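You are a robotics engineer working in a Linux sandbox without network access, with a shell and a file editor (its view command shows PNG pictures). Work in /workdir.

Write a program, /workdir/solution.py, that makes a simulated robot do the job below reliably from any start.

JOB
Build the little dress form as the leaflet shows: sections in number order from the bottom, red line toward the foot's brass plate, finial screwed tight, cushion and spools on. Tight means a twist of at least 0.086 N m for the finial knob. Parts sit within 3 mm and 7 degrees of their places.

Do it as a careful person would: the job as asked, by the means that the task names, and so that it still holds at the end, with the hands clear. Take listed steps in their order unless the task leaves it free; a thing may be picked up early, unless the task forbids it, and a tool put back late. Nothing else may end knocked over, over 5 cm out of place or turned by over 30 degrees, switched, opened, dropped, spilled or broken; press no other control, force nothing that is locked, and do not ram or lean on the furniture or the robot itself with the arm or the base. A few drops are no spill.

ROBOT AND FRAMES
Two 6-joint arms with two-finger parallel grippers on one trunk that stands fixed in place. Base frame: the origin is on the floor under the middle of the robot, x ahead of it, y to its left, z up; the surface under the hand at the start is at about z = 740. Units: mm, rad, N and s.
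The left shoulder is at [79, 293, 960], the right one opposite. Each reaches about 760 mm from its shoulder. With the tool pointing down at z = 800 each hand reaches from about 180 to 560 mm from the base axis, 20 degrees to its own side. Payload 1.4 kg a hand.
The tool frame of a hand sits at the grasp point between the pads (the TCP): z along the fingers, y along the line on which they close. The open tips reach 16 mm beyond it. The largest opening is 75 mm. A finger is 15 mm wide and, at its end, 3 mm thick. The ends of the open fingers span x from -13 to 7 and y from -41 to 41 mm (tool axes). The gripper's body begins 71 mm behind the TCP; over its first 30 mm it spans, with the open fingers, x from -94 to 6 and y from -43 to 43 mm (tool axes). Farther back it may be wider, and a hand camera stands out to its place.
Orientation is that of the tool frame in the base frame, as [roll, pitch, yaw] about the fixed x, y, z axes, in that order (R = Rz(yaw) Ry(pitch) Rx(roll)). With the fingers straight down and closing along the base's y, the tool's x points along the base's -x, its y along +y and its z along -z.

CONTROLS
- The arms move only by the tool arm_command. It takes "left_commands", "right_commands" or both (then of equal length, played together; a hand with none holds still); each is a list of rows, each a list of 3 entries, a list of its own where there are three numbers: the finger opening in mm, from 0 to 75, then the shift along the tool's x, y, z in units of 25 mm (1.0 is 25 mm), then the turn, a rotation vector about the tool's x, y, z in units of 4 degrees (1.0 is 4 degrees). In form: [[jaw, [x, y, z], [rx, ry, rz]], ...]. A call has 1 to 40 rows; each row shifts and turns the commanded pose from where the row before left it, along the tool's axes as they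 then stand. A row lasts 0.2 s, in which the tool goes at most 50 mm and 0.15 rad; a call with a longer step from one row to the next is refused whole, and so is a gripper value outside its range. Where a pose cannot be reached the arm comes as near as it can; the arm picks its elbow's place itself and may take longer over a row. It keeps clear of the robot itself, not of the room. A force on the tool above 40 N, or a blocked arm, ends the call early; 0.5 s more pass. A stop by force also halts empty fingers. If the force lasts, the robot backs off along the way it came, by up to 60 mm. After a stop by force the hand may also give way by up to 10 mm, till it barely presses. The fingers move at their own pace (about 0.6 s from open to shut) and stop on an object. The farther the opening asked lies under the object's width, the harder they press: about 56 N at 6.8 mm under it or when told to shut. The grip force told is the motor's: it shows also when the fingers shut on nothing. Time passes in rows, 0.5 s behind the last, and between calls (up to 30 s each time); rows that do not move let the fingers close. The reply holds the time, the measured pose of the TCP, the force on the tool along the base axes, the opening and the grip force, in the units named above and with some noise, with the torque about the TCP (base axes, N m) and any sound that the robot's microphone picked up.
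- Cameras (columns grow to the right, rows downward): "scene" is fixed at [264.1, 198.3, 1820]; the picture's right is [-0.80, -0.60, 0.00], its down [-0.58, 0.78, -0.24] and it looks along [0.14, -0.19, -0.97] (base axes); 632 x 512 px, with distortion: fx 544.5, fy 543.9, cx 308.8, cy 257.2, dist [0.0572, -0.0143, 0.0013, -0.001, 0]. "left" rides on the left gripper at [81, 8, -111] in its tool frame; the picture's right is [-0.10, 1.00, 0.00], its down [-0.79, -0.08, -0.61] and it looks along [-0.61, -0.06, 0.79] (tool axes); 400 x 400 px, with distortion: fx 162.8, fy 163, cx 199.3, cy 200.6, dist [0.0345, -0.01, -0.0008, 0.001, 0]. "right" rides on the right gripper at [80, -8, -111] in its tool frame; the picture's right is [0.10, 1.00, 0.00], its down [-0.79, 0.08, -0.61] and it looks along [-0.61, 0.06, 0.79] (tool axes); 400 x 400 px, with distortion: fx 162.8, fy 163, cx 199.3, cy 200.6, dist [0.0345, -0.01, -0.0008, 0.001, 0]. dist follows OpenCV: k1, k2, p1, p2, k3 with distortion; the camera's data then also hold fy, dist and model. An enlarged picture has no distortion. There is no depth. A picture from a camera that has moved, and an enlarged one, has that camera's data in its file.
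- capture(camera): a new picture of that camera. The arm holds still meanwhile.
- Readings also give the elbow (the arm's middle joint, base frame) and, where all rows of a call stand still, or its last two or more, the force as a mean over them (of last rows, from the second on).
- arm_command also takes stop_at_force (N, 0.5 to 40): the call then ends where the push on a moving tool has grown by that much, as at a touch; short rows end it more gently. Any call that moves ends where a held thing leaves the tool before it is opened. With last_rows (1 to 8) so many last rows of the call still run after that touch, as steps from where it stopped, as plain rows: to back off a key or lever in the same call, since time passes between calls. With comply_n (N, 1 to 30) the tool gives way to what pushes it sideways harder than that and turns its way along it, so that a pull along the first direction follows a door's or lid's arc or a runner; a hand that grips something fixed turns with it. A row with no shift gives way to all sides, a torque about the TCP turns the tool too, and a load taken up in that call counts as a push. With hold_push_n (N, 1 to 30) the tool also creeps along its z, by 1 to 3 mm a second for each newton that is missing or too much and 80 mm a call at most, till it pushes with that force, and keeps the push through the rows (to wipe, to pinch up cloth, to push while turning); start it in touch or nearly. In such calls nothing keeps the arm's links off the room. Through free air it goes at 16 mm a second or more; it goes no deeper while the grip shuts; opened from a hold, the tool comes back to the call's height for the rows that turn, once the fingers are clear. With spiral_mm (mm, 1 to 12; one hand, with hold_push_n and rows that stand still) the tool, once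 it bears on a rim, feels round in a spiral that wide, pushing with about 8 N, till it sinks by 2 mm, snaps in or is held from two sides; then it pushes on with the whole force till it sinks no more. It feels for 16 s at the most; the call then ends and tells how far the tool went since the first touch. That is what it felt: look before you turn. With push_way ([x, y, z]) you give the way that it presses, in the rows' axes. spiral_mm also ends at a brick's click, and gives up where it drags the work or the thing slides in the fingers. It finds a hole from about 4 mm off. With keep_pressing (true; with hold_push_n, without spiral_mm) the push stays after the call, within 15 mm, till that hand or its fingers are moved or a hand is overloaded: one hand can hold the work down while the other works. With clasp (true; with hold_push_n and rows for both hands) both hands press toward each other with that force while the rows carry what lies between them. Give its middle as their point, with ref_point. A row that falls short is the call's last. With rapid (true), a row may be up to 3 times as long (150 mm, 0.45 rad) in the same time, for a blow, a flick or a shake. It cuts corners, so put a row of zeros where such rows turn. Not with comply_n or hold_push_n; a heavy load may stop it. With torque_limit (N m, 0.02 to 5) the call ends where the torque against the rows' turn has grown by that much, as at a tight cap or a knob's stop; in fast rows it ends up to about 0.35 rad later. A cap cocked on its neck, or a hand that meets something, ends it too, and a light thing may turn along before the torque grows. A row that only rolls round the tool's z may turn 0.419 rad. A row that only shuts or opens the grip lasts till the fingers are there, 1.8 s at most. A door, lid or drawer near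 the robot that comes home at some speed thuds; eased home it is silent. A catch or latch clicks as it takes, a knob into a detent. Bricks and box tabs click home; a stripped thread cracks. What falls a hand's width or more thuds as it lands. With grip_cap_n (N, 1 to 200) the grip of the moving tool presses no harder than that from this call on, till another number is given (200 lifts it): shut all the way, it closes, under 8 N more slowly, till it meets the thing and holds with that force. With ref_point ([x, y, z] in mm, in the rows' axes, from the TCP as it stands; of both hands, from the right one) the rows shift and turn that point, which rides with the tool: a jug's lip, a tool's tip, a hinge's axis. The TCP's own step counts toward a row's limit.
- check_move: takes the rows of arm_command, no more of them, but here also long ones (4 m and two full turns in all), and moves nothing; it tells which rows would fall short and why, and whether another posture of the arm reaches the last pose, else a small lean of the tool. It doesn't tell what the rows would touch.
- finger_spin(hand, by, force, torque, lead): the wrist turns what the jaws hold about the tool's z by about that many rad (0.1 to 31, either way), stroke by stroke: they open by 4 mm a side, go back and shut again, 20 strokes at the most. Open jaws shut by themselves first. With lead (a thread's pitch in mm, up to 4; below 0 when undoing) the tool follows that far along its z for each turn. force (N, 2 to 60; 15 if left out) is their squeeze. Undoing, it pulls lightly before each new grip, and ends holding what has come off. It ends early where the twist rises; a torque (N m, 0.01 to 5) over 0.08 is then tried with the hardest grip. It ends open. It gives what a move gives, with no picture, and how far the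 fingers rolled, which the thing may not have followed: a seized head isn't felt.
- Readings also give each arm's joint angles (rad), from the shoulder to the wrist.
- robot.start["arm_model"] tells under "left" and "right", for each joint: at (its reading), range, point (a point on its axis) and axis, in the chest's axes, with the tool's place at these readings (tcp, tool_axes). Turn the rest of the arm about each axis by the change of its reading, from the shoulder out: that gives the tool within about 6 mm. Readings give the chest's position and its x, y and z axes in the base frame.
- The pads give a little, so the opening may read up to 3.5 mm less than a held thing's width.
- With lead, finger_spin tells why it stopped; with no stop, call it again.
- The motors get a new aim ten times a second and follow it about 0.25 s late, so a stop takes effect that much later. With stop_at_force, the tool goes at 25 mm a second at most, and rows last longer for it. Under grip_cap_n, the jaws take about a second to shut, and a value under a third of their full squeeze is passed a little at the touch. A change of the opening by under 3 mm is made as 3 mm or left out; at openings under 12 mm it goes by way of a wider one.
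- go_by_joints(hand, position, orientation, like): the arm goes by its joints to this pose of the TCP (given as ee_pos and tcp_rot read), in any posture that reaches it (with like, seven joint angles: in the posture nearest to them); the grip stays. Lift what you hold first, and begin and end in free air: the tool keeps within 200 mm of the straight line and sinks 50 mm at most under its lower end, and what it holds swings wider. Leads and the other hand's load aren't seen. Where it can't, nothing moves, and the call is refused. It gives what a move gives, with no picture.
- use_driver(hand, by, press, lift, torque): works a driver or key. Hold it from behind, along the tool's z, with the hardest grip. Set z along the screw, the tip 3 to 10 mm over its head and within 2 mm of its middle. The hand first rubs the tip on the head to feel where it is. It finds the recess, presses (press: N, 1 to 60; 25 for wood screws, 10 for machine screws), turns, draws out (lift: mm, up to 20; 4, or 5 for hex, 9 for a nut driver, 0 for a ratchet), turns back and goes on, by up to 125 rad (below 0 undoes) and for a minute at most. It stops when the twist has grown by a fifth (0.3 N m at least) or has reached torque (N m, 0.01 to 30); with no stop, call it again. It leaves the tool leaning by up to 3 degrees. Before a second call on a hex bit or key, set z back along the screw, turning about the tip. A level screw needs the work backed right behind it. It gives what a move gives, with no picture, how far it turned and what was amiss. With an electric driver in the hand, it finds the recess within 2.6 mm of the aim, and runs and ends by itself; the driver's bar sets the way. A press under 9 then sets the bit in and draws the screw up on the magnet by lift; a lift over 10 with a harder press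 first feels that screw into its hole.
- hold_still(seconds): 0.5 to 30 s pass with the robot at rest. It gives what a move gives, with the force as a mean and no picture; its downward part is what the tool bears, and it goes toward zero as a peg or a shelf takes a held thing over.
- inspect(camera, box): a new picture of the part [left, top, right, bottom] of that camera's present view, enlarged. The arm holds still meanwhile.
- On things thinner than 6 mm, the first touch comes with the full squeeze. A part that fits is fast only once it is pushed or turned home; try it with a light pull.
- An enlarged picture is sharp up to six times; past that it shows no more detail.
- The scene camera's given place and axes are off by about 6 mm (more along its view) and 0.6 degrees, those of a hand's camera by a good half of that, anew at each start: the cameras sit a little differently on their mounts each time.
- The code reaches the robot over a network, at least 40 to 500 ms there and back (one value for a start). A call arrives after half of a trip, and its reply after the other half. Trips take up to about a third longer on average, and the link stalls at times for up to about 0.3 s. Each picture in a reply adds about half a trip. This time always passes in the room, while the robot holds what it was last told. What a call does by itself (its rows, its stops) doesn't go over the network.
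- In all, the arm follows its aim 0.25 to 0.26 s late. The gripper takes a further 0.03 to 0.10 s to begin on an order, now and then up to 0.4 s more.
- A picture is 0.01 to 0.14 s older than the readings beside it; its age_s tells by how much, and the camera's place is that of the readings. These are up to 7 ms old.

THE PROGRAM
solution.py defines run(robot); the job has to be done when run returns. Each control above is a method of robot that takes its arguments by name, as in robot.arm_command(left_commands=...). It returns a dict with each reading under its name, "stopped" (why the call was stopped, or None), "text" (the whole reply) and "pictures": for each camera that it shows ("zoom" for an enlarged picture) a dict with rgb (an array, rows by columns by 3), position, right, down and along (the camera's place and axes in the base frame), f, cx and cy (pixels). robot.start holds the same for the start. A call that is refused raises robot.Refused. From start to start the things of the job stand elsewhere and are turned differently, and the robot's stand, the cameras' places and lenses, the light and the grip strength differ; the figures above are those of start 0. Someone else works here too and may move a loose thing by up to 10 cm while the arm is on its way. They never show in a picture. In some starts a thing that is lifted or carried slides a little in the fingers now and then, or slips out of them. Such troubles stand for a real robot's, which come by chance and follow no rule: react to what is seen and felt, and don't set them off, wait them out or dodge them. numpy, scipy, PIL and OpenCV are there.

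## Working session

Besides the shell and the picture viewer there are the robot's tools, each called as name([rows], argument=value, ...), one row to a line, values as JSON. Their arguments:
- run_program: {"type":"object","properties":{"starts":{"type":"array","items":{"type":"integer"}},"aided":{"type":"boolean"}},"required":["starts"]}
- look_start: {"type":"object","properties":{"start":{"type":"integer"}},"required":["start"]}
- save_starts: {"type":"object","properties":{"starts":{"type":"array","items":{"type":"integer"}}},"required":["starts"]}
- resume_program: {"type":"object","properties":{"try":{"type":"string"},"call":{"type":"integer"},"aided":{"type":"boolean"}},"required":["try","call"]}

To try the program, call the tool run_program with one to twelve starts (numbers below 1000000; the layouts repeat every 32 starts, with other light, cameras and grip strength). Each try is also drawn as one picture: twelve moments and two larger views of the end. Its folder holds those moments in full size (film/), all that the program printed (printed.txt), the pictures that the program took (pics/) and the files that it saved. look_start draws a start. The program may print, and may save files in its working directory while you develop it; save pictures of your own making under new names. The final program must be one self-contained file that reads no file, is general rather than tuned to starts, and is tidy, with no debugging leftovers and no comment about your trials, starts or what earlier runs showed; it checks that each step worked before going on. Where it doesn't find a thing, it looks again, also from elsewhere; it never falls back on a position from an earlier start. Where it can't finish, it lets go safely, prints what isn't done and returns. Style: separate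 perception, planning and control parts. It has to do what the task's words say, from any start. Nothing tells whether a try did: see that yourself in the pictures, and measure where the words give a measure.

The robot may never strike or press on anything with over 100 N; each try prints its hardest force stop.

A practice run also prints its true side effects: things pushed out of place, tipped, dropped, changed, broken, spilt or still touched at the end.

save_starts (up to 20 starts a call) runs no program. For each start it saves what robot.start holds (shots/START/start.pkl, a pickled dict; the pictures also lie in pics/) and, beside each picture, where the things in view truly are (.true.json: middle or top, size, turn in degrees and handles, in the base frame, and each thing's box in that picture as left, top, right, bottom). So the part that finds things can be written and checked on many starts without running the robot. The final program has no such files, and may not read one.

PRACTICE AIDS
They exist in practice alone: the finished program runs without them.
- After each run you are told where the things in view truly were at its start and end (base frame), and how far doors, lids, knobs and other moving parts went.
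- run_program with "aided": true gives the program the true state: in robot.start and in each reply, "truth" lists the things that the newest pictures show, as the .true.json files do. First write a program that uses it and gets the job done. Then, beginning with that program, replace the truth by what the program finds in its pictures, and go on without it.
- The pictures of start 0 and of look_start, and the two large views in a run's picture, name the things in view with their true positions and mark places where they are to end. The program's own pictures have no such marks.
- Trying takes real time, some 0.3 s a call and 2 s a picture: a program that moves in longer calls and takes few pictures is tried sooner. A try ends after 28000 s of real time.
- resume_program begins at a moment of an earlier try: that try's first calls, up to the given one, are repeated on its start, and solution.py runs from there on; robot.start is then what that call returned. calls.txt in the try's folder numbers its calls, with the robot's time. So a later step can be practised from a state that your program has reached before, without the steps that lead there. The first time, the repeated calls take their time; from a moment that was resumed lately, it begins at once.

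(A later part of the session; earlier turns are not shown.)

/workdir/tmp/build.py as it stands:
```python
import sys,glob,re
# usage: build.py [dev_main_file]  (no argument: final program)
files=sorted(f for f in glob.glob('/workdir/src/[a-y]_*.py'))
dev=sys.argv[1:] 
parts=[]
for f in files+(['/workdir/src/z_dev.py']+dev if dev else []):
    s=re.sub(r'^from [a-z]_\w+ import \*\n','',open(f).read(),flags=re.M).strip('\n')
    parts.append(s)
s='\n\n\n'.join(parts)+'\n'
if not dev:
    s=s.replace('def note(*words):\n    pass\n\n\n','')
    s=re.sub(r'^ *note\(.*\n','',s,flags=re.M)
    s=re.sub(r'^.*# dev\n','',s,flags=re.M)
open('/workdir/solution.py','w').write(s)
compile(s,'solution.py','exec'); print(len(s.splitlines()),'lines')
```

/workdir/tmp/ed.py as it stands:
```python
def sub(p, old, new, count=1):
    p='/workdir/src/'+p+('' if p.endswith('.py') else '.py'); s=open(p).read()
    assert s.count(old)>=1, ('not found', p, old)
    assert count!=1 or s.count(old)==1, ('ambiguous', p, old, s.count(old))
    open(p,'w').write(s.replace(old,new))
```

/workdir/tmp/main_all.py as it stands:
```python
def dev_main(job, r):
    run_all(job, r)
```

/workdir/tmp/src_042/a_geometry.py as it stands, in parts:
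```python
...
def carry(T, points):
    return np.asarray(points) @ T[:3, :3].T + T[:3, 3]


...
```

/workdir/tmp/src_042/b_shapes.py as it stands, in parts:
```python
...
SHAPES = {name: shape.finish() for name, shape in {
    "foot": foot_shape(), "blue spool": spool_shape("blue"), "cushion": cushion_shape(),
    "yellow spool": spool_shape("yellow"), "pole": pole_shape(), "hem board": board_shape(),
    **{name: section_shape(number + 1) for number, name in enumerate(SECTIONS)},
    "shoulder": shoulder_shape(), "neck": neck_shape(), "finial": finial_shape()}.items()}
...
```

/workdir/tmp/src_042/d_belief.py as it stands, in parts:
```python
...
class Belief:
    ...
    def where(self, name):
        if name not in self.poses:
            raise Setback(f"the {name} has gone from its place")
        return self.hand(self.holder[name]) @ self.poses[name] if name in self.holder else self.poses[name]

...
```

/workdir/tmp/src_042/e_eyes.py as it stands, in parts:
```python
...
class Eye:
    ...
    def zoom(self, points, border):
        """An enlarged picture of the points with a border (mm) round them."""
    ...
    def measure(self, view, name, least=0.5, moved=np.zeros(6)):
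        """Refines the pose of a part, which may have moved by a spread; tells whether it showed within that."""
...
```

```bash
cd /workdir && grep -n "def confirm" -A22 src/e_eyes.py; grep -n "def measure" -A26 src/e_eyes.py; for d in runs/04[12]_start*; do grep -B1 "lifted neck" $d/log.txt | grep measure | awk '{print $6}' | tr '\n' ' '; done; cat tmp/last.py; python3 tmp/last.py 042/47:253:4
```

```text
273:    def confirm(self, name, spread):
274-        """Looks for a part where it is believed to be, and then farther and farther round there."""
275-        view = self.zoom(carry(self.belief.where(name), SHAPES[name].vertices), 16)
276-        return any(self.measure(view, name, least, spread * scale)
277-                   for scale, least in ((1, 0.5), (3, 0.55), (7, 0.6)))
278-
279-    def vacated(self, view, name):
280-        """The share of a part's believed place that shows bare felt."""
281-        points = carry(self.belief.expect(self.side, name)[0], SHAPES[name].patches)
282-        colours = sample(view.image, view.project(points)[None])
283-        return felt_share(colour_features(colours) - self.felt).mean()
284-
285-    def sweep(self, fixed=(), for_chart=False):
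286-        """Takes a whole picture, checks the parts in it that aren't fixed, and names the things that are new."""
287-        view = self.glance()
288-        self.learn_felt(view)
289-        if for_chart:
290-            self.records.append((view, self.arm.q, self.belief.pushed[self.side], self.arm.gap))
291-        for name in sorted(self.belief.poses, key=lambda name: -SHAPES[name].size):
292-            if name in fixed or name in self.belief.holder or self.in_sight(name) < (0.6 if name == "foot" else 0.9):
293-                continue
294-            if not self.measure(view, name) and self.vacated(view, name) > 0.25:
295-                if not self.confirm(name, on_table(2.5, 0.07)):
116:    def measure(self, view, name, least=0.5, moved=np.zeros(6)):
117-        """Refines the pose of a part, which may have moved by a spread; tells whether it showed within that."""
118-        before = self.belief.covariance.copy()
119-        self.belief.loosen(name, moved)
120-        shape, (seen, slopes) = SHAPES[name], self.belief.expect(self.side, name)
121-        on_felt = self.before_felt(name)
122-        least *= 0.7 if name == "foot" or lean(self.belief.where(name)) > 1 else 1.0
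123-        doubt, starts = self.belief.doubt(slopes), [seen]
124-        turn = (name not in ROUND) * math.sqrt(doubt[5, 5])
125-        spread = math.sqrt(np.trace(doubt[:3, :3]) + (np.trace(doubt[3:5, 3:5]) + turn ** 2) * shape.radius ** 2)
126-        if spread > (4 if on_felt else 8):
127-            colouring = Colouring(view, self.felt, self.hand_solids(), table_only=False)
128-            starts.append(colouring.climb(shape, seen, 2 * doubt)[0])
129-        if turn > 0.05 and not on_felt:
130-            starts += [seen @ pose(rz(sign * 1.5 * turn)) for sign in (1, -1)]
131-        others, slack = self.hand_solids() + self.part_solids(name), min(1.5 + 1.5 * spread, 6)
132-        sighting = max((Sighting(view, shape, seen, doubt, others, on_felt, slack, start) for start in starts),
133-                       key=lambda sighting: sighting.quality)
134-        ok = sighting.quality > least and sighting.support > 10 and self.belief.absorb(self.side, name, sighting)
135-        note("measure", name, sighting, ok, spread)
136-        if not ok:
137-            self.belief.covariance = before
138-        return ok
139-
140-    def in_sight(self, name):
141-        """The share of a part that the whole picture shows past the hand."""
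142-        points = carry(self.belief.expect(self.side, name)[0], SHAPES[name].patches[::4])
q=0.74 q=0.76 q=0.73 q=0.71 q=0.70 q=0.66 q=0.59 q=0.53 q=0.73 q=0.67 q=0.50 q=0.70 q=0.74 q=0.76 q=0.75 q=0.77 q=0.72 q=0.70 q=0.69 q=0.66 q=0.75 q=0.70 q=0.70 q=0.73 q=0.66 q=0.73 import sys,glob,cv2,numpy as np
# last.py out run:first:count ...   (picture indices as in the log's p-number; negative = from the end)
ims=[]
for a in sys.argv[1:]:
    run,i,n=a.split(':'); i=int(i); n=int(n)
    d=glob.glob('/workdir/runs/'+run.replace('/','_start'))[0]
    fs=sorted([f for f in glob.glob(d+'/pics/*.png') if not f.split('/')[-1].startswith('000_')],key=lambda f:int(f.split('/')[-1].split('_')[0]))
    i=len(fs)+i if i<0 else i-1
    for k in range(i,min(i+n,len(fs))):
        im=cv2.resize(cv2.imread(fs[k]),(380,380),interpolation=cv2.INTER_AREA); im=(255*(im/255.)**0.75).astype(np.uint8); cv2.putText(im,'%s p%d'%(run,k+1),(4,16),0,0.55,(0,255,255),2); ims.append(im)
cols=min(len(ims),4 if len(ims)!=6 else 3)
while len(ims)%cols: ims.append(np.zeros_like(ims[0]))
cv2.imwrite('/workdir/tmp/o.png',np.vstack([np.hstack(ims[i:i+cols]) for i in range(0,len(ims),cols)]))
```

View /workdir/tmp/o.png

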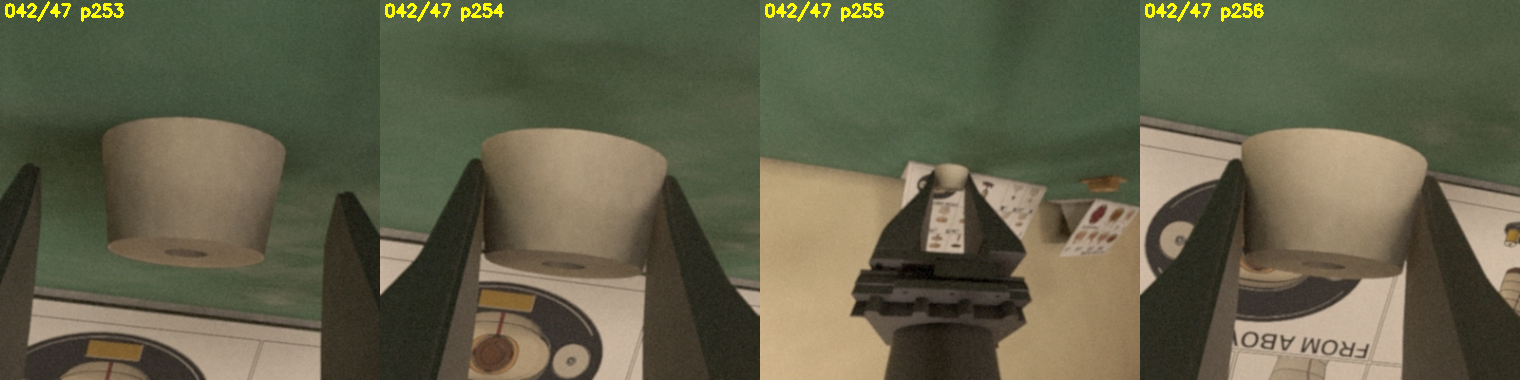

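```bash
cd /workdir && grep -n "holder" src/*.py | cut -c1-170
```

```text
src/d_belief.py:39:        self.borne, self.poses, self.holder, self.met = dict.fromkeys(SIDES, 0.0), {}, {}, set()
src/d_belief.py:78:        return self.hand(self.holder[name]) @ self.poses[name] if name in self.holder else self.poses[name]
src/d_belief.py:85:        return name not in self.holder and lean(self.poses[name]) > 0.5
src/d_belief.py:93:    def put(self, name, T, spread, holder=None):
src/d_belief.py:98:        if holder:
src/d_belief.py:99:            self.holder[name] = holder
src/d_belief.py:115:        if name == "pole" and (name in self.holder or self.on_foot(name)):
src/d_belief.py:123:        self.holder.pop(name, None)
src/d_belief.py:141:            moved = self.hand_slopes(self.holder[name]) if name in self.holder else 0
src/e_eyes.py:32:    for name in set(belief.poses) - set(belief.holder):
src/e_eyes.py:292:            if name in fixed or name in self.belief.holder or self.in_sight(name) < (0.6 if name == "foot" else 0.9):
src/f_planning.py:261:                  if name not in left_out and name not in self.belief.holder]
src/h_handling.py:35:        return next((name for name, holder in self.belief.holder.items() if holder == side), None)
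```

```bash
cd /workdir/tmp && cat > e59.py <<'EOF'
from ed import sub
sub('e_eyes', '''        """Looks for a part where it is believed to be, and then farther and farther round there."""
        view = self.zoom(carry(self.belief.where(name), SHAPES[name].vertices), 16)
        return any(self.measure(view, name, least, spread * scale)
                   for scale, least in ((1, 0.5), (3, 0.55), (7, 0.6)))
''', '''        """Looks for a part where it is believed to be, and then farther and farther round there.

        A held part may stand before anything, so at last a fainter outline will do for it.
        """
        view = self.zoom(carry(self.belief.where(name), SHAPES[name].vertices), 16)
        looks = [(1, 0.5), (3, 0.55), (7, 0.6)] + [(1, 0.38)] * (name in self.belief.holder)
        return any(self.measure(view, name, least, spread * scale) for scale, least in looks)
''')
EOF
python3 e59.py && cd .. && python3 tmp/build.py tmp/main_all.py && cp -r src tmp/src_043; df -h /workdir | tail -1
```

```text
2639 lines
/dev/vda        252G   14G   68G  17% /
```

run_program(starts=[224,226,227,229,231,233,234,236,238,240,242,243], aided=false)

```text
start 224: the program ran to its end; ended at 1635 s after 981 calls; force stops 1, the hardest at 40 N; side effects: none; picture: runs/043_start224/film.png
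truly, at the start (base frame, mm): iron foot middle [544.0, 72.0, 763.0], turned -90.0 degrees; pin cushion ring middle [523.0, 288.0, 750.0], turned -89.0 degrees; turned pole middle [451.0, 446.0, 786.0], turned 109.0 degrees; hem board middle [398.0, 20.0, 753.0], turned -178.0 degrees; hem section middle [514.0, -302.0, 754.0], turned -16.0 degrees; hip section middle [393.0, 153.0, 754.0], turned -154.0 degrees; seat section middle [400.0, -126.0, 755.0], turned -91.0 degrees; belly section middle [528.0, 429.0, 754.0], turned 45.0 degrees; waist section middle [370.0, -339.0, 754.0], turned 126.0 degrees; rib section middle [411.0, 285.0, 754.0], turned -62.0 degrees; bust section middle [666.0, -321.0, 754.0], turned 105.0 degrees; shoulder section middle [494.0, -173.0, 763.0], turned 70.0 degrees; neck piece middle [331.0, -183.0, 749.0], turned -70.0 degrees; short thread spool middle [404.0, -207.0, 756.0], turned -54.0 degrees; short thread spool middle [632.0, -236.0, 756.0], turned -86.0 degrees; finial knob middle [635.0, -25.0, 754.0], turned -107.0 degrees
truly, at the end (base frame, mm): iron foot middle [343.0, -7.0, 763.0], turned -91.0 degrees; pin cushion ring middle [342.0, -7.0, 762.0], turned -169.0 degrees; turned pole middle [343.0, -7.0, 800.0], turned -1.0 degrees; hem board middle [344.0, -7.0, 847.0], turned -90.0 degrees; hem section middle [345.0, -7.0, 866.0], turned -91.0 degrees; hip section middle [345.0, -7.0, 887.0], turned -92.0 degrees; seat section middle [345.0, -6.0, 908.0], turned -92.0 degrees; belly section middle [344.0, -6.0, 929.0], turned -92.0 degrees; waist section middle [342.0, -6.0, 950.0], turned -91.0 degrees; rib section middle [339.0, -6.0, 971.0], turned -91.0 degrees; bust section middle [339.0, -7.0, 992.0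], turned -91.0 degrees; shoulder section middle [342.0, -7.0, 1022.0], turned -91.0 degrees; neck piece middle [342.0, -7.0, 1028.0], turned -84.0 degrees; short thread spool middle [344.0, 54.0, 768.0], turned 1.0 degrees; short thread spool middle [341.0, -69.0, 768.0], turned -60.0 degrees; finial knob middle [343.0, -7.0, 1051.0], turned -73.0 degrees
Setback: stopped in row 1 (right hand): the force on the tool passed its limit at 40 N (the readings are from after the stop); the commanded pose is now the measured one
Setback: the yellow spool isn't where it was
Setback: the pole doesn't show where it should
The dress form is built and its finial is tight.

start 226: the program ran to its end; ended at 1699 s after 926 calls; force stops 0; side effects: none; picture: runs/043_start226/film.png
truly, at the start (base frame, mm): iron foot middle [502.0, 49.0, 763.0], turned -92.0 degrees; pin cushion ring middle [592.0, 213.0, 750.0], turned -11.0 degrees; turned pole middle [693.0, 352.0, 786.0], turned -66.0 degrees; hem board middle [363.0, 18.0, 753.0], turned -152.0 degrees; hem section middle [444.0, -265.0, 754.0], turned 130.0 degrees; hip section middle [322.0, 343.0, 754.0], turned -48.0 degrees; seat section middle [338.0, -155.0, 754.0], turned 174.0 degrees; belly section middle [623.0, 90.0, 754.0], turned 70.0 degrees; waist section middle [312.0, -351.0, 754.0], turned 151.0 degrees; rib section middle [556.0, 418.0, 755.0], turned 70.0 degrees; bust section middle [622.0, -190.0, 754.0], turned -89.0 degrees; shoulder section middle [431.0, 277.0, 763.0], turned 110.0 degrees; neck piece middle [390.0, -86.0, 749.0], turned -100.0 degrees; short thread spool middle [551.0, -252.0, 756.0], turned 49.0 degrees; short thread spool middle [737.0,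 -183.0, 756.0], turned -64.0 degrees; finial knob middle [350.0, -243.0, 754.0], turned -60.0 degrees
truly, at the end (base frame, mm): iron foot middle [342.0, -9.0, 763.0], turned -92.0 degrees; pin cushion ring middle [343.0, -8.0, 762.0], turned -101.0 degrees; turned pole middle [342.0, -9.0, 800.0], turned 178.0 degrees; hem board middle [343.0, -9.0, 847.0], turned -91.0 degrees; hem section middle [344.0, -9.0, 866.0], turned -90.0 degrees; hip section middle [344.0, -10.0, 887.0], turned -90.0 degrees; seat section middle [344.0, -10.0, 908.0], turned -91.0 degrees; belly section middle [342.0, -10.0, 929.0], turned -91.0 degrees; waist section middle [341.0, -10.0, 950.0], turned -92.0 degrees; rib section middle [337.0, -9.0, 971.0], turned -92.0 degrees; bust section middle [337.0, -9.0, 992.0], turned -92.0 degrees; shoulder section middle [341.0, -9.0, 1022.0], turned -92.0 degrees; neck piece middle [342.0, -9.0, 1028.0], turned -71.0 degrees; short thread spool middle [345.0, 53.0, 768.0], turned 104.0 degrees; short thread spool middle [340.0, -71.0, 768.0], turned -8.0 degrees; finial knob middle [342.0, -9.0, 1051.0], turned -35.0 degrees
Setback: the section 4 isn't between the fingers
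The dress form is built and its finial is tight.

start 227: the program ran to its end; ended at 1844 s after 1119 calls; force stops 0; side effects: none; picture: runs/043_start227/film.png
truly, at the start (base frame, mm): iron foot middle [473.0, -121.0, 763.0], turned -87.0 degrees; pin cushion ring middle [590.0, -11.0, 750.0], turned -105.0 degrees; turned pole middle [739.0, 58.0, 786.0], turned -126.0 degrees; hem board middle [403.0, -332.0, 753.0], turned 91.0 degrees; hem section middle [366.0, -479.0, 754.0], turned -23.0 degrees; hip section middle [311.0, 114.0, 754.0], turned -38.0 degrees; seat section middle [334.0, -80.0, 755.0], turned 131.0 degrees; belly section middle [710.0, 131.0, 754.0], turned -136.0 degrees; waist section middle [750.0, -506.0, 754.0], turned 40.0 degrees; rib section middle [477.0, 243.0, 754.0], turned -160.0 degrees; bust section middle [321.0, -269.0, 754.0], turned 82.0 degrees; shoulder section middle [473.0, 70.0, 763.0], turned -38.0 degrees; neck piece middle [591.0, -153.0, 749.0], turned -49.0 degrees; short thread spool middle [475.0, -415.0, 756.0], turned -46.0 degrees; short thread spool middle [524.0, -502.0, 756.0], turned -40.0 degrees; finial knob middle [603.0, -307.0, 754.0], turned -12.0 degrees
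truly, at the end (base frame, mm): iron foot middle [349.0, -4.0, 763.0], turned -91.0 degrees; pin cushion ring middle [347.0, -4.0, 762.0], turned -136.0 degrees; turned pole middle [349.0, -3.0, 800.0], turned 179.0 degrees; hem board middle [350.0, -3.0, 847.0], turned -90.0 degrees; hem section middle [351.0, -3.0, 866.0], turned -90.0 degrees; hip section middle [351.0, -4.0, 887.0], turned -91.0 degrees; seat section middle [351.0, -4.0, 908.0], turned -91.0 degrees; belly section middle [350.0, -4.0, 929.0], turned -90.0 degrees; waist section middle [348.0, -4.0, 950.0], turned -90.0 degrees; rib section middle [345.0, -4.0, 971.0], turned -91.0 degrees; bust section middle [345.0, -4.0, 992.0], turned -91.0 degrees; shoulder section middle [349.0, -5.0, 1022.0], turned -91.0 degrees; neck piece middle [350.0, -5.0, 1028.0], turned 7.0 degrees; short thread spool middle [349.0, 58.0, 768.0], turned 10.0 degrees; short thread spool middle [348.0, -66.0, 768.0], turned 35.0 degrees; finial knob middle [350.0, -5.0, 1051.0], turned 16.0 degrees
Setback: stopped in row 8 (right hand): the held thing left the tool; the commanded pose is now the measured one
Setback: stopped in row 8 (right hand): the held thing left the tool; the commanded pose is now the measured one
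Setback: there is no room to put the section 5 down
Setback: the finial isn't where it was
The dress form is built and its finial is tight.

start 229: the program ran to its end; ended at 1676 s after 940 calls; force stops 0; side effects: none; picture: runs/043_start229/film.png
truly, at the start (base frame, mm): iron foot middle [500.0, -122.0, 763.0], turned -90.0 degrees; pin cushion ring middle [573.0, 23.0, 750.0], turned 150.0 degrees; turned pole middle [472.0, 283.0, 786.0], turned -158.0 degrees; hem board middle [352.0, -123.0, 753.0], turned -101.0 degrees; hem section middle [454.0, -504.0, 754.0], turned 16.0 degrees; hip section middle [347.0, 39.0, 754.0], turned 131.0 degrees; seat section middle [341.0, -309.0, 754.0], turned 146.0 degrees; belly section middle [438.0, 173.0, 754.0], turned 15.0 degrees; waist section middle [354.0, -510.0, 755.0], turned -105.0 degrees; rib section middle [331.0, 193.0, 754.0], turned 51.0 degrees; bust section middle [440.0, -314.0, 754.0], turned -90.0 degrees; shoulder section middle [463.0, 58.0, 763.0], turned -121.0 degrees; neck piece middle [597.0, -166.0, 749.0], turned 170.0 degrees; short thread spool middle [621.0, -98.0, 756.0], turned -53.0 degrees; short thread spool middle [515.0, -289.0, 756.0], turned 150.0 degrees; finial knob middle [659.0, -433.0, 754.0], turned -129.0 degrees
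truly, at the end (base frame, mm): iron foot middle [340.0, 4.0, 763.0], turned -90.0 degrees; pin cushion ring middle [340.0, 5.0, 762.0], turned 107.0 degrees; turned pole middle [340.0, 4.0, 800.0], turned 90.0 degrees; hem board middle [341.0, 4.0, 847.0], turned -90.0 degrees; hem section middle [342.0, 5.0, 866.0], turned -91.0 degrees; hip section middle [342.0, 5.0, 887.0], turned -91.0 degrees; seat section middle [342.0, 5.0, 908.0], turned -91.0 degrees; belly section middle [341.0, 5.0, 929.0], turned -91.0 degrees; waist section middle [339.0, 5.0, 950.0], turned -91.0 degrees; rib section middle [336.0, 5.0, 971.0], turned -92.0 degrees; bust section middle [336.0, 5.0, 992.0], turned -90.0 degrees; shoulder section middle [339.0, 5.0, 1022.0], turned -90.0 degrees; neck piece middle [341.0, 4.0, 1028.0], turned -130.0 degrees; short thread spool middle [339.0, 66.0, 768.0], turned 2.0 degrees; short thread spool middle [340.0, -59.0, 768.0], turned -174.0 degrees; finial knob middle [340.0, 5.0, 1051.0], turned -64.0 degrees
Setback: stopped in row 21 (right hand): the held thing left the tool; the commanded pose is now the measured one
The dress form is built and its finial is tight.

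start 231: the program ran to its end; ended at 1917 s after 1081 calls; force stops 0; side effects: none; picture: runs/043_start231/film.png
truly, at the start (base frame, mm): iron foot middle [658.0, -201.0, 763.0], turned -6.0 degrees; pin cushion ring middle [381.0, 43.0, 750.0], turned -92.0 degrees; turned pole middle [472.0, 154.0, 786.0], turned 101.0 degrees; hem board middle [400.0, -234.0, 753.0], turned 89.0 degrees; hem section middle [505.0, -400.0, 755.0], turned 1.0 degrees; hip section middle [407.0, 301.0, 754.0], turned -43.0 degrees; seat section middle [515.0, -68.0, 754.0], turned 84.0 degrees; belly section middle [641.0, 49.0, 754.0], turned 175.0 degrees; waist section middle [386.0, -355.0, 754.0], turned 120.0 degrees; rib section middle [375.0, 169.0, 754.0], turned -66.0 degrees; bust section middle [494.0, -237.0, 754.0], turned -176.0 degrees; shoulder section middle [696.0, -51.0, 763.0], turned -168.0 degrees; neck piece middle [668.0, -304.0, 749.0], turned 85.0 degrees; short thread spool middle [760.0, -429.0, 756.0], turned 45.0 degrees; short thread spool middle [347.0, -459.0, 756.0], turned -121.0 degrees; finial knob middle [371.0, -32.0, 754.0], turned 7.0 degrees
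truly, at the end (base frame, mm): iron foot middle [353.0, 7.0, 763.0], turned 91.0 degrees; pin cushion ring middle [353.0, 8.0, 762.0], turned -138.0 degrees; turned pole middle [353.0, 7.0, 800.0], turned 91.0 degrees; hem board middle [353.0, 7.0, 847.0], turned 92.0 degrees; hem section middle [352.0, 7.0, 866.0], turned 91.0 degrees; hip section middle [352.0, 7.0, 887.0], turned 90.0 degrees; seat section middle [352.0, 7.0, 908.0], turned 90.0 degrees; belly section middle [354.0, 8.0, 929.0], turned 90.0 degrees; waist section middle [355.0, 8.0, 950.0], turned 91.0 degrees; rib section middle [359.0, 8.0, 971.0], turned 90.0 degrees; bust section middle [358.0, 7.0, 992.0], turned 90.0 degrees; shoulder section middle [354.0, 7.0, 1022.0], turned 90.0 degrees; neck piece middle [353.0, 7.0, 1028.0], turned 167.0 degrees; short thread spool middle [355.0, -55.0, 768.0], turned 125.0 degrees; short thread spool middle [352.0, 68.0, 768.0], turned -46.0 degrees; finial knob middle [353.0, 7.0, 1051.0], turned 24.0 degrees
Setback: the shoulder isn't where it was
Setback: stopped in row 10 (left hand): the held thing left the tool; the commanded pose is now the measured one
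The dress form is built and its finial is tight.

start 233: the program ran to its end; ended at 1834 s after 1211 calls; force stops 0; side effects: none; picture: runs/043_start233/film.png
truly, at the start (base frame, mm): iron foot middle [527.0, 38.0, 763.0], turned -175.0 degrees; pin cushion ring middle [625.0, 310.0, 750.0], turned 11.0 degrees; turned pole middle [265.0, 274.0, 786.0], turned 161.0 degrees; hem board middle [335.0, 34.0, 753.0], turned -77.0 degrees; hem section middle [462.0, -272.0, 755.0], turned -91.0 degrees; hip section middle [276.0, 183.0, 754.0], turned 131.0 degrees; seat section middle [291.0, -62.0, 754.0], turned -175.0 degrees; belly section middle [364.0, 420.0, 754.0], turned 68.0 degrees; waist section middle [516.0, -76.0, 755.0], turned -164.0 degrees; rib section middle [446.0, 336.0, 754.0], turned -89.0 degrees; bust section middle [392.0, -144.0, 754.0], turned -91.0 degrees; shoulder section middle [477.0, 187.0, 763.0], turned 120.0 degrees; neck piece middle [270.0, -178.0, 749.0], turned 109.0 degrees; short thread spool middle [311.0, -271.0, 756.0], turned -25.0 degrees; short thread spool middle [592.0, -114.0, 756.0], turned 116.0 degrees; finial knob middle [405.0, -6.0, 754.0], turned -3.0 degrees
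truly, at the end (base frame, mm): iron foot middle [350.0, -7.0, 763.0], turned -91.0 degrees; pin cushion ring middle [350.0, -5.0, 762.0], turned -47.0 degrees; hem board middle [350.0, -7.0, 847.0], turned -92.0 degrees; hem section middle [351.0, -6.0, 866.0], turned -92.0 degrees; hip section middle [351.0, -7.0, 887.0], turned -92.0 degrees; seat section middle [351.0, -7.0, 908.0], turned -92.0 degrees; belly section middle [364.0, 420.0, 754.0], turned 68.0 degrees; waist section middle [516.0, -76.0, 755.0], turned -164.0 degrees; rib section middle [446.0, 336.0, 754.0], turned -89.0 degrees; bust section middle [490.0, -411.0, 754.0], turned -94.0 degrees; shoulder section middle [547.0, 166.0, 763.0], turned 25.0 degrees; neck piece middle [270.0, -178.0, 749.0], turned 109.0 degrees; short thread spool middle [351.0, 55.0, 768.0], turned -19.0 degrees; short thread spool middle [349.0, -69.0, 768.0], turned 136.0 degrees; finial knob middle [540.0, -195.0, 754.0], turned -29.0 degrees; pearl middle [338.0, 547.0, 750.0], turned -90.0 degrees
Setback: can't find: pole
Setback: the section 4 isn't between the fingers
Setback: the section 4 isn't between the fingers
Setback: the section 4 isn't where it was
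Setback: no hand can take the section 4
Setback: no hand can take the section 4
Setback: no hand can take the section 4
Setback: the pole isn't where it was
Setback: the fingers didn't close on the pole
Setback: can't find: pole
Setback: no hand can take the section 4
Setback: no hand can take the section 4
Setback: no hand can take the section 4
Setback: no hand can take the section 4
Setback: no hand can take the section 4
Setback: no hand can take the section 4
Setback: no hand can take the section 4
Setback: no hand can take the section 4
Not finished: not on the form: section 4, section 5, section 6, section 7, shoulder, neck, finial.

start 234: the program ran to its end; ended at 1748 s after 964 calls; force stops 0; side effects: none; picture: runs/043_start234/film.png
truly, at the start (base frame, mm): iron foot middle [472.0, -129.0, 763.0], turned -100.0 degrees; pin cushion ring middle [567.0, 41.0, 750.0], turned -9.0 degrees; turned pole middle [598.0, -167.0, 786.0], turned -102.0 degrees; hem board middle [266.0, -25.0, 753.0], turned -144.0 degrees; hem section middle [604.0, -296.0, 755.0], turned -93.0 degrees; hip section middle [388.0, 111.0, 754.0], turned -109.0 degrees; seat section middle [309.0, -375.0, 754.0], turned 150.0 degrees; belly section middle [594.0, 282.0, 754.0], turned -41.0 degrees; waist section middle [304.0, -270.0, 754.0], turned -11.0 degrees; rib section middle [401.0, 251.0, 754.0], turned -54.0 degrees; bust section middle [581.0, -505.0, 754.0], turned 85.0 degrees; shoulder section middle [676.0, 163.0, 763.0], turned 19.0 degrees; neck piece middle [468.0, 15.0, 749.0], turned 58.0 degrees; short thread spool middle [421.0, -312.0, 756.0], turned -156.0 degrees; short thread spool middle [417.0, -389.0, 756.0], turned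 12.0 degrees; finial knob middle [365.0, -157.0, 754.0], turned -79.0 degrees
truly, at the end (base frame, mm): iron foot middle [342.0, -3.0, 763.0], turned -90.0 degrees; pin cushion ring middle [342.0, -2.0, 762.0], turned -57.0 degrees; turned pole middle [342.0, -3.0, 800.0], turned 1.0 degrees; hem board middle [343.0, -3.0, 847.0], turned -89.0 degrees; hem section middle [344.0, -3.0, 866.0], turned -89.0 degrees; hip section middle [345.0, -4.0, 887.0], turned -90.0 degrees; seat section middle [344.0, -4.0, 908.0], turned -90.0 degrees; belly section middle [343.0, -4.0, 929.0], turned -89.0 degrees; waist section middle [341.0, -4.0, 950.0], turned -89.0 degrees; rib section middle [338.0, -4.0, 971.0], turned -90.0 degrees; bust section middle [338.0, -3.0, 992.0], turned -91.0 degrees; shoulder section middle [341.0, -3.0, 1022.0], turned -90.0 degrees; neck piece middle [342.0, -3.0, 1028.0], turned 77.0 degrees; short thread spool middle [343.0, 59.0, 768.0], turned -90.0 degrees; short thread spool middle [342.0, -65.0, 768.0], turned 66.0 degrees; finial knob middle [342.0, -3.0, 1051.0], turned -102.0 degrees
Setback: stopped in row 10 (left hand): the held thing left the tool; the commanded pose is now the measured one
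The dress form is built and its finial is tight.

start 236: the program ran to its end; ended at 1650 s after 978 calls; force stops 0; side effects: none; picture: runs/043_start236/film.png
truly, at the start (base frame, mm): iron foot middle [514.0, 27.0, 763.0], turned -85.0 degrees; pin cushion ring middle [637.0, 79.0, 750.0], turned -147.0 degrees; turned pole middle [476.0, 372.0, 786.0], turned 65.0 degrees; hem board middle [373.0, -241.0, 753.0], turned 131.0 degrees; hem section middle [434.0, -430.0, 754.0], turned 163.0 degrees; hip section middle [330.0, 60.0, 754.0], turned 35.0 degrees; seat section middle [320.0, -389.0, 755.0], turned 137.0 degrees; belly section middle [674.0, 314.0, 754.0], turned -103.0 degrees; waist section middle [601.0, -185.0, 754.0], turned -53.0 degrees; rib section middle [393.0, 375.0, 754.0], turned -10.0 degrees; bust section middle [332.0, -118.0, 754.0], turned 14.0 degrees; shoulder section middle [381.0, 184.0, 763.0], turned 4.0 degrees; neck piece middle [615.0, -396.0, 749.0], turned 171.0 degrees; short thread spool middle [626.0, -268.0, 756.0], turned 101.0 degrees; short thread spool middle [458.0, -260.0, 756.0], turned -142.0 degrees; finial knob middle [655.0, 1.0, 754.0], turned 43.0 degrees
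truly, at the end (base frame, mm): iron foot middle [350.0, -4.0, 763.0], turned -91.0 degrees; pin cushion ring middle [351.0, -4.0, 762.0], turned 131.0 degrees; turned pole middle [351.0, -4.0, 800.0], turned -1.0 degrees; hem board middle [352.0, -4.0, 847.0], turned -90.0 degrees; hem section middle [353.0, -4.0, 866.0], turned -91.0 degrees; hip section middle [353.0, -4.0, 887.0], turned -92.0 degrees; seat section middle [353.0, -4.0, 908.0], turned -92.0 degrees; belly section middle [351.0, -3.0, 929.0], turned -92.0 degrees; waist section middle [349.0, -3.0, 950.0], turned -92.0 degrees; rib section middle [346.0, -3.0, 971.0], turned -92.0 degrees; bust section middle [346.0, -4.0, 992.0], turned -92.0 degrees; shoulder section middle [349.0, -4.0, 1022.0], turned -91.0 degrees; neck piece middle [349.0, -4.0, 1028.0], turned -129.0 degrees; short thread spool middle [352.0, 57.0, 768.0], turned 143.0 degrees; short thread spool middle [349.0, -66.0, 768.0], turned -98.0 degrees; finial knob middle [350.0, -4.0, 1051.0], turned 88.0 degrees
The dress form is built and its finial is tight.

start 238: the program ran to its end; ended at 943 s after 459 calls; force stops 0; side effects: none; picture: runs/043_start238/film.png
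truly, at the start (base frame, mm): iron foot middle [565.0, -91.0, 763.0], turned -85.0 degrees; pin cushion ring middle [709.0, 20.0, 750.0], turned 130.0 degrees; turned pole middle [701.0, -64.0, 786.0], turned 27.0 degrees; hem board middle [392.0, 5.0, 753.0], turned -146.0 degrees; hem section middle [651.0, -505.0, 754.0], turned 38.0 degrees; hip section middle [408.0, -108.0, 754.0], turned 14.0 degrees; seat section middle [409.0, -219.0, 754.0], turned 25.0 degrees; belly section middle [530.0, 296.0, 754.0], turned -25.0 degrees; waist section middle [344.0, -436.0, 754.0], turned -35.0 degrees; rib section middle [373.0, 225.0, 754.0], turned -125.0 degrees; bust section middle [664.0, -263.0, 754.0], turned -40.0 degrees; shoulder section middle [487.0, 102.0, 763.0], turned 168.0 degrees; neck piece middle [636.0, -412.0, 749.0], turned -24.0 degrees; short thread spool middle [445.0, -327.0, 756.0], turned 73.0 degrees; short thread spool middle [550.0, -300.0, 756.0], turned -135.0 degrees; finial knob middle [319.0, -235.0, 754.0], turned 41.0 degrees
truly, at the end (base frame, mm): iron foot middle [333.0, -3.0, 763.0], turned -90.0 degrees; pin cushion ring middle [709.0, 20.0, 750.0], turned 130.0 degrees; turned pole middle [550.0, -161.0, 786.0], turned 0.0 degrees; hem board middle [488.0, -443.0, 753.0], turned 162.0 degrees; hem section middle [660.0, -516.0, 754.0], turned 51.0 degrees; hip section middle [511.0, 201.0, 754.0], turned -12.0 degrees; seat section middle [469.0, -220.0, 755.0], turned -69.0 degrees; belly section middle [530.0, 296.0, 754.0], turned -25.0 degrees; waist section middle [392.0, -519.0, 755.0], turned 67.0 degrees; rib section middle [373.0, 225.0, 754.0], turned -125.0 degrees; bust section middle [673.0, -250.0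, 754.0], turned -55.0 degrees; shoulder section middle [487.0, 102.0, 763.0], turned 168.0 degrees; neck piece middle [636.0, -412.0, 749.0], turned -24.0 degrees; short thread spool middle [332.0, 59.0, 768.0], turned 141.0 degrees; short thread spool middle [550.0, -300.0, 756.0], turned -135.0 degrees; finial knob middle [319.0, -235.0, 754.0], turned 41.0 degrees
Setback: the fingers didn't close on the section 1
Setback: the fingers didn't close on the section 1
Setback: the fingers didn't close on the section 1
Setback: the fingers didn't close on the section 7
Setback: the fingers didn't close on the section 7
Setback: the fingers didn't close on the section 7
Setback: there is no room to take the cushion
Setback: no hand can take the cushion
Setback: no hand can take the cushion
Setback: no hand can take the cushion
Setback: no hand can take the cushion
Setback: no hand can take the cushion
Setback: no hand can take the cushion
Setback: no hand can take the cushion
Setback: no hand can take the cushion
Setback: no hand can take the cushion
Not finished: not on the form: cushion, yellow spool, pole, hem board, section 1, section 2, section 3, section 4, section 5, section 6, section 7, shoulder, neck, finial.

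start 240: the program ran to its end; ended at 1848 s after 1047 calls; force stops 0; side effects: none; picture: runs/043_start240/film.png
truly, at the start (base frame, mm): iron foot middle [488.0, 75.0, 763.0], turned 92.0 degrees; pin cushion ring middle [685.0, -2.0, 750.0], turned -1.0 degrees; turned pole middle [388.0, 165.0, 786.0], turned 105.0 degrees; hem board middle [477.0, -228.0, 753.0], turned -167.0 degrees; hem section middle [466.0, -405.0, 754.0], turned 128.0 degrees; hip section middle [420.0, -91.0, 754.0], turned 81.0 degrees; seat section middle [364.0, -236.0, 754.0], turned -73.0 degrees; belly section middle [708.0, 115.0, 754.0], turned 18.0 degrees; waist section middle [320.0, -343.0, 754.0], turned 146.0 degrees; rib section middle [632.0, 310.0, 754.0], turned 94.0 degrees; bust section middle [604.0, -220.0, 754.0], turned 65.0 degrees; shoulder section middle [596.0, 104.0, 763.0], turned -88.0 degrees; neck piece middle [581.0, -422.0, 749.0], turned -10.0 degrees; short thread spool middle [645.0, -306.0, 756.0], turned -23.0 degrees; short thread spool middle [521.0, -511.0, 756.0], turned -36.0 degrees; finial knob middle [561.0, -307.0, 754.0], turned -58.0 degrees
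truly, at the end (base frame, mm): iron foot middle [378.0, -18.0, 763.0], turned 91.0 degrees; pin cushion ring middle [378.0, -17.0, 762.0], turned -26.0 degrees; turned pole middle [378.0, -18.0, 800.0], turned 1.0 degrees; hem board middle [377.0, -18.0, 847.0], turned 92.0 degrees; hem section middle [376.0, -18.0, 866.0], turned 91.0 degrees; hip section middle [376.0, -17.0, 887.0], turned 90.0 degrees; seat section middle [377.0, -17.0, 908.0], turned 90.0 degrees; belly section middle [379.0, -17.0, 929.0], turned 91.0 degrees; waist section middle [380.0, -17.0, 950.0], turned 91.0 degrees; rib section middle [384.0, -17.0, 971.0], turned 91.0 degrees; bust section middle [384.0, -18.0, 992.0], turned 91.0 degrees; shoulder section middle [380.0, -18.0, 1022.0], turned 91.0 degrees; neck piece middle [379.0, -18.0, 1028.0], turned 110.0 degrees; short thread spool middle [379.0, -80.0, 768.0], turned 3.0 degrees; short thread spool middle [377.0, 44.0, 768.0], turned 23.0 degrees; finial knob middle [379.0, -18.0, 1051.0], turned 6.0 degrees
The dress form is built and its finial is tight.

start 242: the program ran to its end; ended at 1666 s after 938 calls; force stops 0; side effects: none; picture: runs/043_start242/film.png
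truly, at the start (base frame, mm): iron foot middle [452.0, -68.0, 763.0], turned -94.0 degrees; pin cushion ring middle [618.0, 217.0, 750.0], turned -10.0 degrees; turned pole middle [544.0, 18.0, 786.0], turned 176.0 degrees; hem board middle [280.0, -155.0, 753.0], turned -117.0 degrees; hem section middle [584.0, -471.0, 755.0], turned 0.0 degrees; hip section middle [312.0, -2.0, 754.0], turned 48.0 degrees; seat section middle [352.0, -314.0, 754.0], turned 37.0 degrees; belly section middle [417.0, 238.0, 754.0], turned -165.0 degrees; waist section middle [288.0, -500.0, 754.0], turned -18.0 degrees; rib section middle [322.0, 304.0, 754.0], turned 83.0 degrees; bust section middle [479.0, -224.0, 754.0], turned 175.0 degrees; shoulder section middle [368.0, 140.0, 763.0], turned -49.0 degrees; neck piece middle [559.0, -56.0, 749.0], turned -5.0 degrees; short thread spool middle [515.0, -309.0, 756.0], turned 94.0 degrees; short thread spool middle [585.0, -350.0, 756.0], turned -20.0 degrees; finial knob middle [568.0, -140.0, 754.0], turned 48.0 degrees
truly, at the end (base frame, mm): iron foot middle [336.0, -5.0, 763.0], turned -91.0 degrees; pin cushion ring middle [336.0, -4.0, 762.0], turned -61.0 degrees; turned pole middle [336.0, -5.0, 800.0], turned 89.0 degrees; hem board middle [338.0, -5.0, 847.0], turned -91.0 degrees; hem section middle [339.0, -5.0, 866.0], turned -91.0 degrees; hip section middle [339.0, -4.0, 887.0], turned -92.0 degrees; seat section middle [339.0, -4.0, 908.0], turned -91.0 degrees; belly section middle [337.0, -4.0, 929.0], turned -91.0 degrees; waist section middle [336.0, -4.0, 950.0], turned -91.0 degrees; rib section middle [332.0, -5.0, 971.0], turned -92.0 degrees; bust section middle [332.0, -5.0, 992.0], turned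 -91.0 degrees; shoulder section middle [336.0, -5.0, 1022.0], turned -91.0 degrees; neck piece middle [337.0, -5.0, 1028.0], turned 21.0 degrees; short thread spool middle [338.0, 57.0, 768.0], turned 141.0 degrees; short thread spool middle [335.0, -68.0, 768.0], turned 36.0 degrees; finial knob middle [337.0, -5.0, 1051.0], turned 100.0 degrees
Setback: the foot isn't where it was
Setback: stopped in row 15 (right hand): the held thing left the tool; the commanded pose is now the measured one
The dress form is built and its finial is tight.

start 243: the program ran to its end; ended at 1960 s after 1104 calls; force stops 0; side effects: none; picture: runs/043_start243/film.png
truly, at the start (base frame, mm): iron foot middle [448.0, -110.0, 763.0], turned -90.0 degrees; pin cushion ring middle [567.0, -76.0, 750.0], turned 45.0 degrees; turned pole middle [504.0, 38.0, 786.0], turned -72.0 degrees; hem board middle [321.0, -125.0, 753.0], turned -70.0 degrees; hem section middle [481.0, -418.0, 755.0], turned -63.0 degrees; hip section middle [296.0, 88.0, 754.0], turned -161.0 degrees; seat section middle [345.0, -320.0, 754.0], turned -8.0 degrees; belly section middle [431.0, 239.0, 754.0], turned -121.0 degrees; waist section middle [507.0, -279.0, 754.0], turned -15.0 degrees; rib section middle [294.0, 242.0, 754.0], turned 31.0 degrees; bust section middle [636.0, -518.0, 754.0], turned -55.0 degrees; shoulder section middle [415.0, 113.0, 763.0], turned 156.0 degrees; neck piece middle [556.0, -167.0, 749.0], turned -19.0 degrees; short thread spool middle [408.0, -238.0, 756.0], turned 6.0 degrees; short thread spool middle [232.0, -322.0, 756.0], turned 141.0 degrees; finial knob middle [290.0, -498.0, 754.0], turned 149.0 degrees
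truly, at the end (base frame, mm): iron foot middle [359.0, 7.0, 763.0], turned -90.0 degrees; pin cushion ring middle [359.0, 6.0, 762.0], turned 167.0 degrees; turned pole middle [359.0, 7.0, 800.0], turned 180.0 degrees; hem board middle [361.0, 8.0, 847.0], turned -90.0 degrees; hem section middle [361.0, 8.0, 866.0], turned -91.0 degrees; hip section middle [361.0, 8.0, 887.0], turned -91.0 degrees; seat section middle [361.0, 8.0, 908.0], turned -90.0 degrees; belly section middle [360.0, 8.0, 929.0], turned -91.0 degrees; waist section middle [358.0, 7.0, 950.0], turned -91.0 degrees; rib section middle [354.0, 7.0, 971.0], turned -91.0 degrees; bust section middle [354.0, 7.0, 992.0], turned -90.0 degrees; shoulder section middle [358.0, 7.0, 1022.0], turned -90.0 degrees; neck piece middle [359.0, 7.0, 1028.0], turned 50.0 degrees; short thread spool middle [360.0, 69.0, 768.0], turned 54.0 degrees; short thread spool middle [359.0, -54.0, 768.0], turned -163.0 degrees; finial knob middle [359.0, 7.0, 1051.0], turned -64.0 degrees
Setback: the section 3 isn't where it was
The dress form is built and its finial is tight.
```

```bash
cd /workdir; grep -n "=====\|SETBACK" runs/043_start233/log.txt | grep -v make_handy | cut -c1-110 | head -70
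```

```text
286:[c172 p110 t173] ===== find section 6 
530:[c285 p174 t306] SETBACK can't find: pole 
532:[c288 p175 t310] ===== find pole 
674:[c356 p211 t392] ===== stage section 4 
701:[c380 p219 t444] ===== stage section 4 
710:[c387 p222 t457] SETBACK the section 4 isn't between the fingers 
713:[c390 p223 t462] ===== stage section 4 
723:[c397 p226 t475] SETBACK the section 4 isn't between the fingers 
727:[c400 p227 t478] ===== stage section 4 
750:[c425 p235 t525] ===== stage section 4 
756:[c428 p236 t534] SETBACK the section 4 isn't where it was 
761:[c431 p238 t535] ===== find section 4 
838:[c472 p258 t588] ===== stage hem board 
863:[c494 p265 t630] ===== stage section 3 
883:[c515 p272 t667] ===== stage finial 
911:[c540 p279 t719] ===== place_foot foot 
962:[c591 p293 t809] SETBACK no hand can take the section 4 
970:[c594 p294 t819] SETBACK no hand can take the section 4 
978:[c596 p295 t822] SETBACK no hand can take the section 4 
1090:[c685 p324 t972] ===== add blue spool 
1121:[c709 p333 t1033] ===== add cushion 
1152:[c741 p344 t1097] ===== add yellow spool 
1183:[c773 p354 t1164] ===== add pole 
1188:[c778 p355 t1174] SETBACK the pole isn't where it was 
1195:[c781 p357 t1175] ===== add pole 
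1211:[c797 p360 t1210] SETBACK the fingers didn't close on the pole 
1227:[c803 p364 t1212] ===== find pole 
1418:[c913 p419 t1349] SETBACK can't find: pole 
1425:[c916 p421 t1351] ===== find pole 
1593:[c1015 p471 t1472] ===== stage pole 
1611:[c1041 p479 t1522] ===== find pole 
1622:[c1048 p482 t1530] ===== stage pole 
1642:[c1068 p489 t1567] ===== add pole 
1670:[c1091 p498 t1611] ===== add hem board 
1700:[c1116 p508 t1657] ===== add section 1 
1726:[c1142 p517 t1707] ===== add section 2 
1750:[c1168 p526 t1756] ===== add section 3 
1774:[c1192 p535 t1801] ===== add section 4 
1778:[c1192 p535 t1801] SETBACK no hand can take the section 4 
1783:[c1195 p536 t1806] ===== add section 4 
1787:[c1195 p536 t1806] SETBACK no hand can take the section 4 
1792:[c1197 p537 t1809] ===== add section 4 
1796:[c1197 p537 t1809] SETBACK no hand can take the section 4 
1801:[c1199 p538 t1812] ===== add section 4 
1805:[c1199 p538 t1812] SETBACK no hand can take the section 4 
1810:[c1201 p539 t1815] ===== add section 4 
1814:[c1201 p539 t1815] SETBACK no hand can take the section 4 
1819:[c1203 p540 t1818] ===== add section 4 
1823:[c1203 p540 t1818] SETBACK no hand can take the section 4 
1828:[c1205 p541 t1822] ===== add section 4 
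1832:[c1205 p541 t1822] SETBACK no hand can take the section 4 
1837:[c1207 p542 t1825] ===== add section 4 
1841:[c1207 p542 t1825] SETBACK no hand can take the section 4 
1846:[c1209 p543 t1828] ===== add section 4 
```

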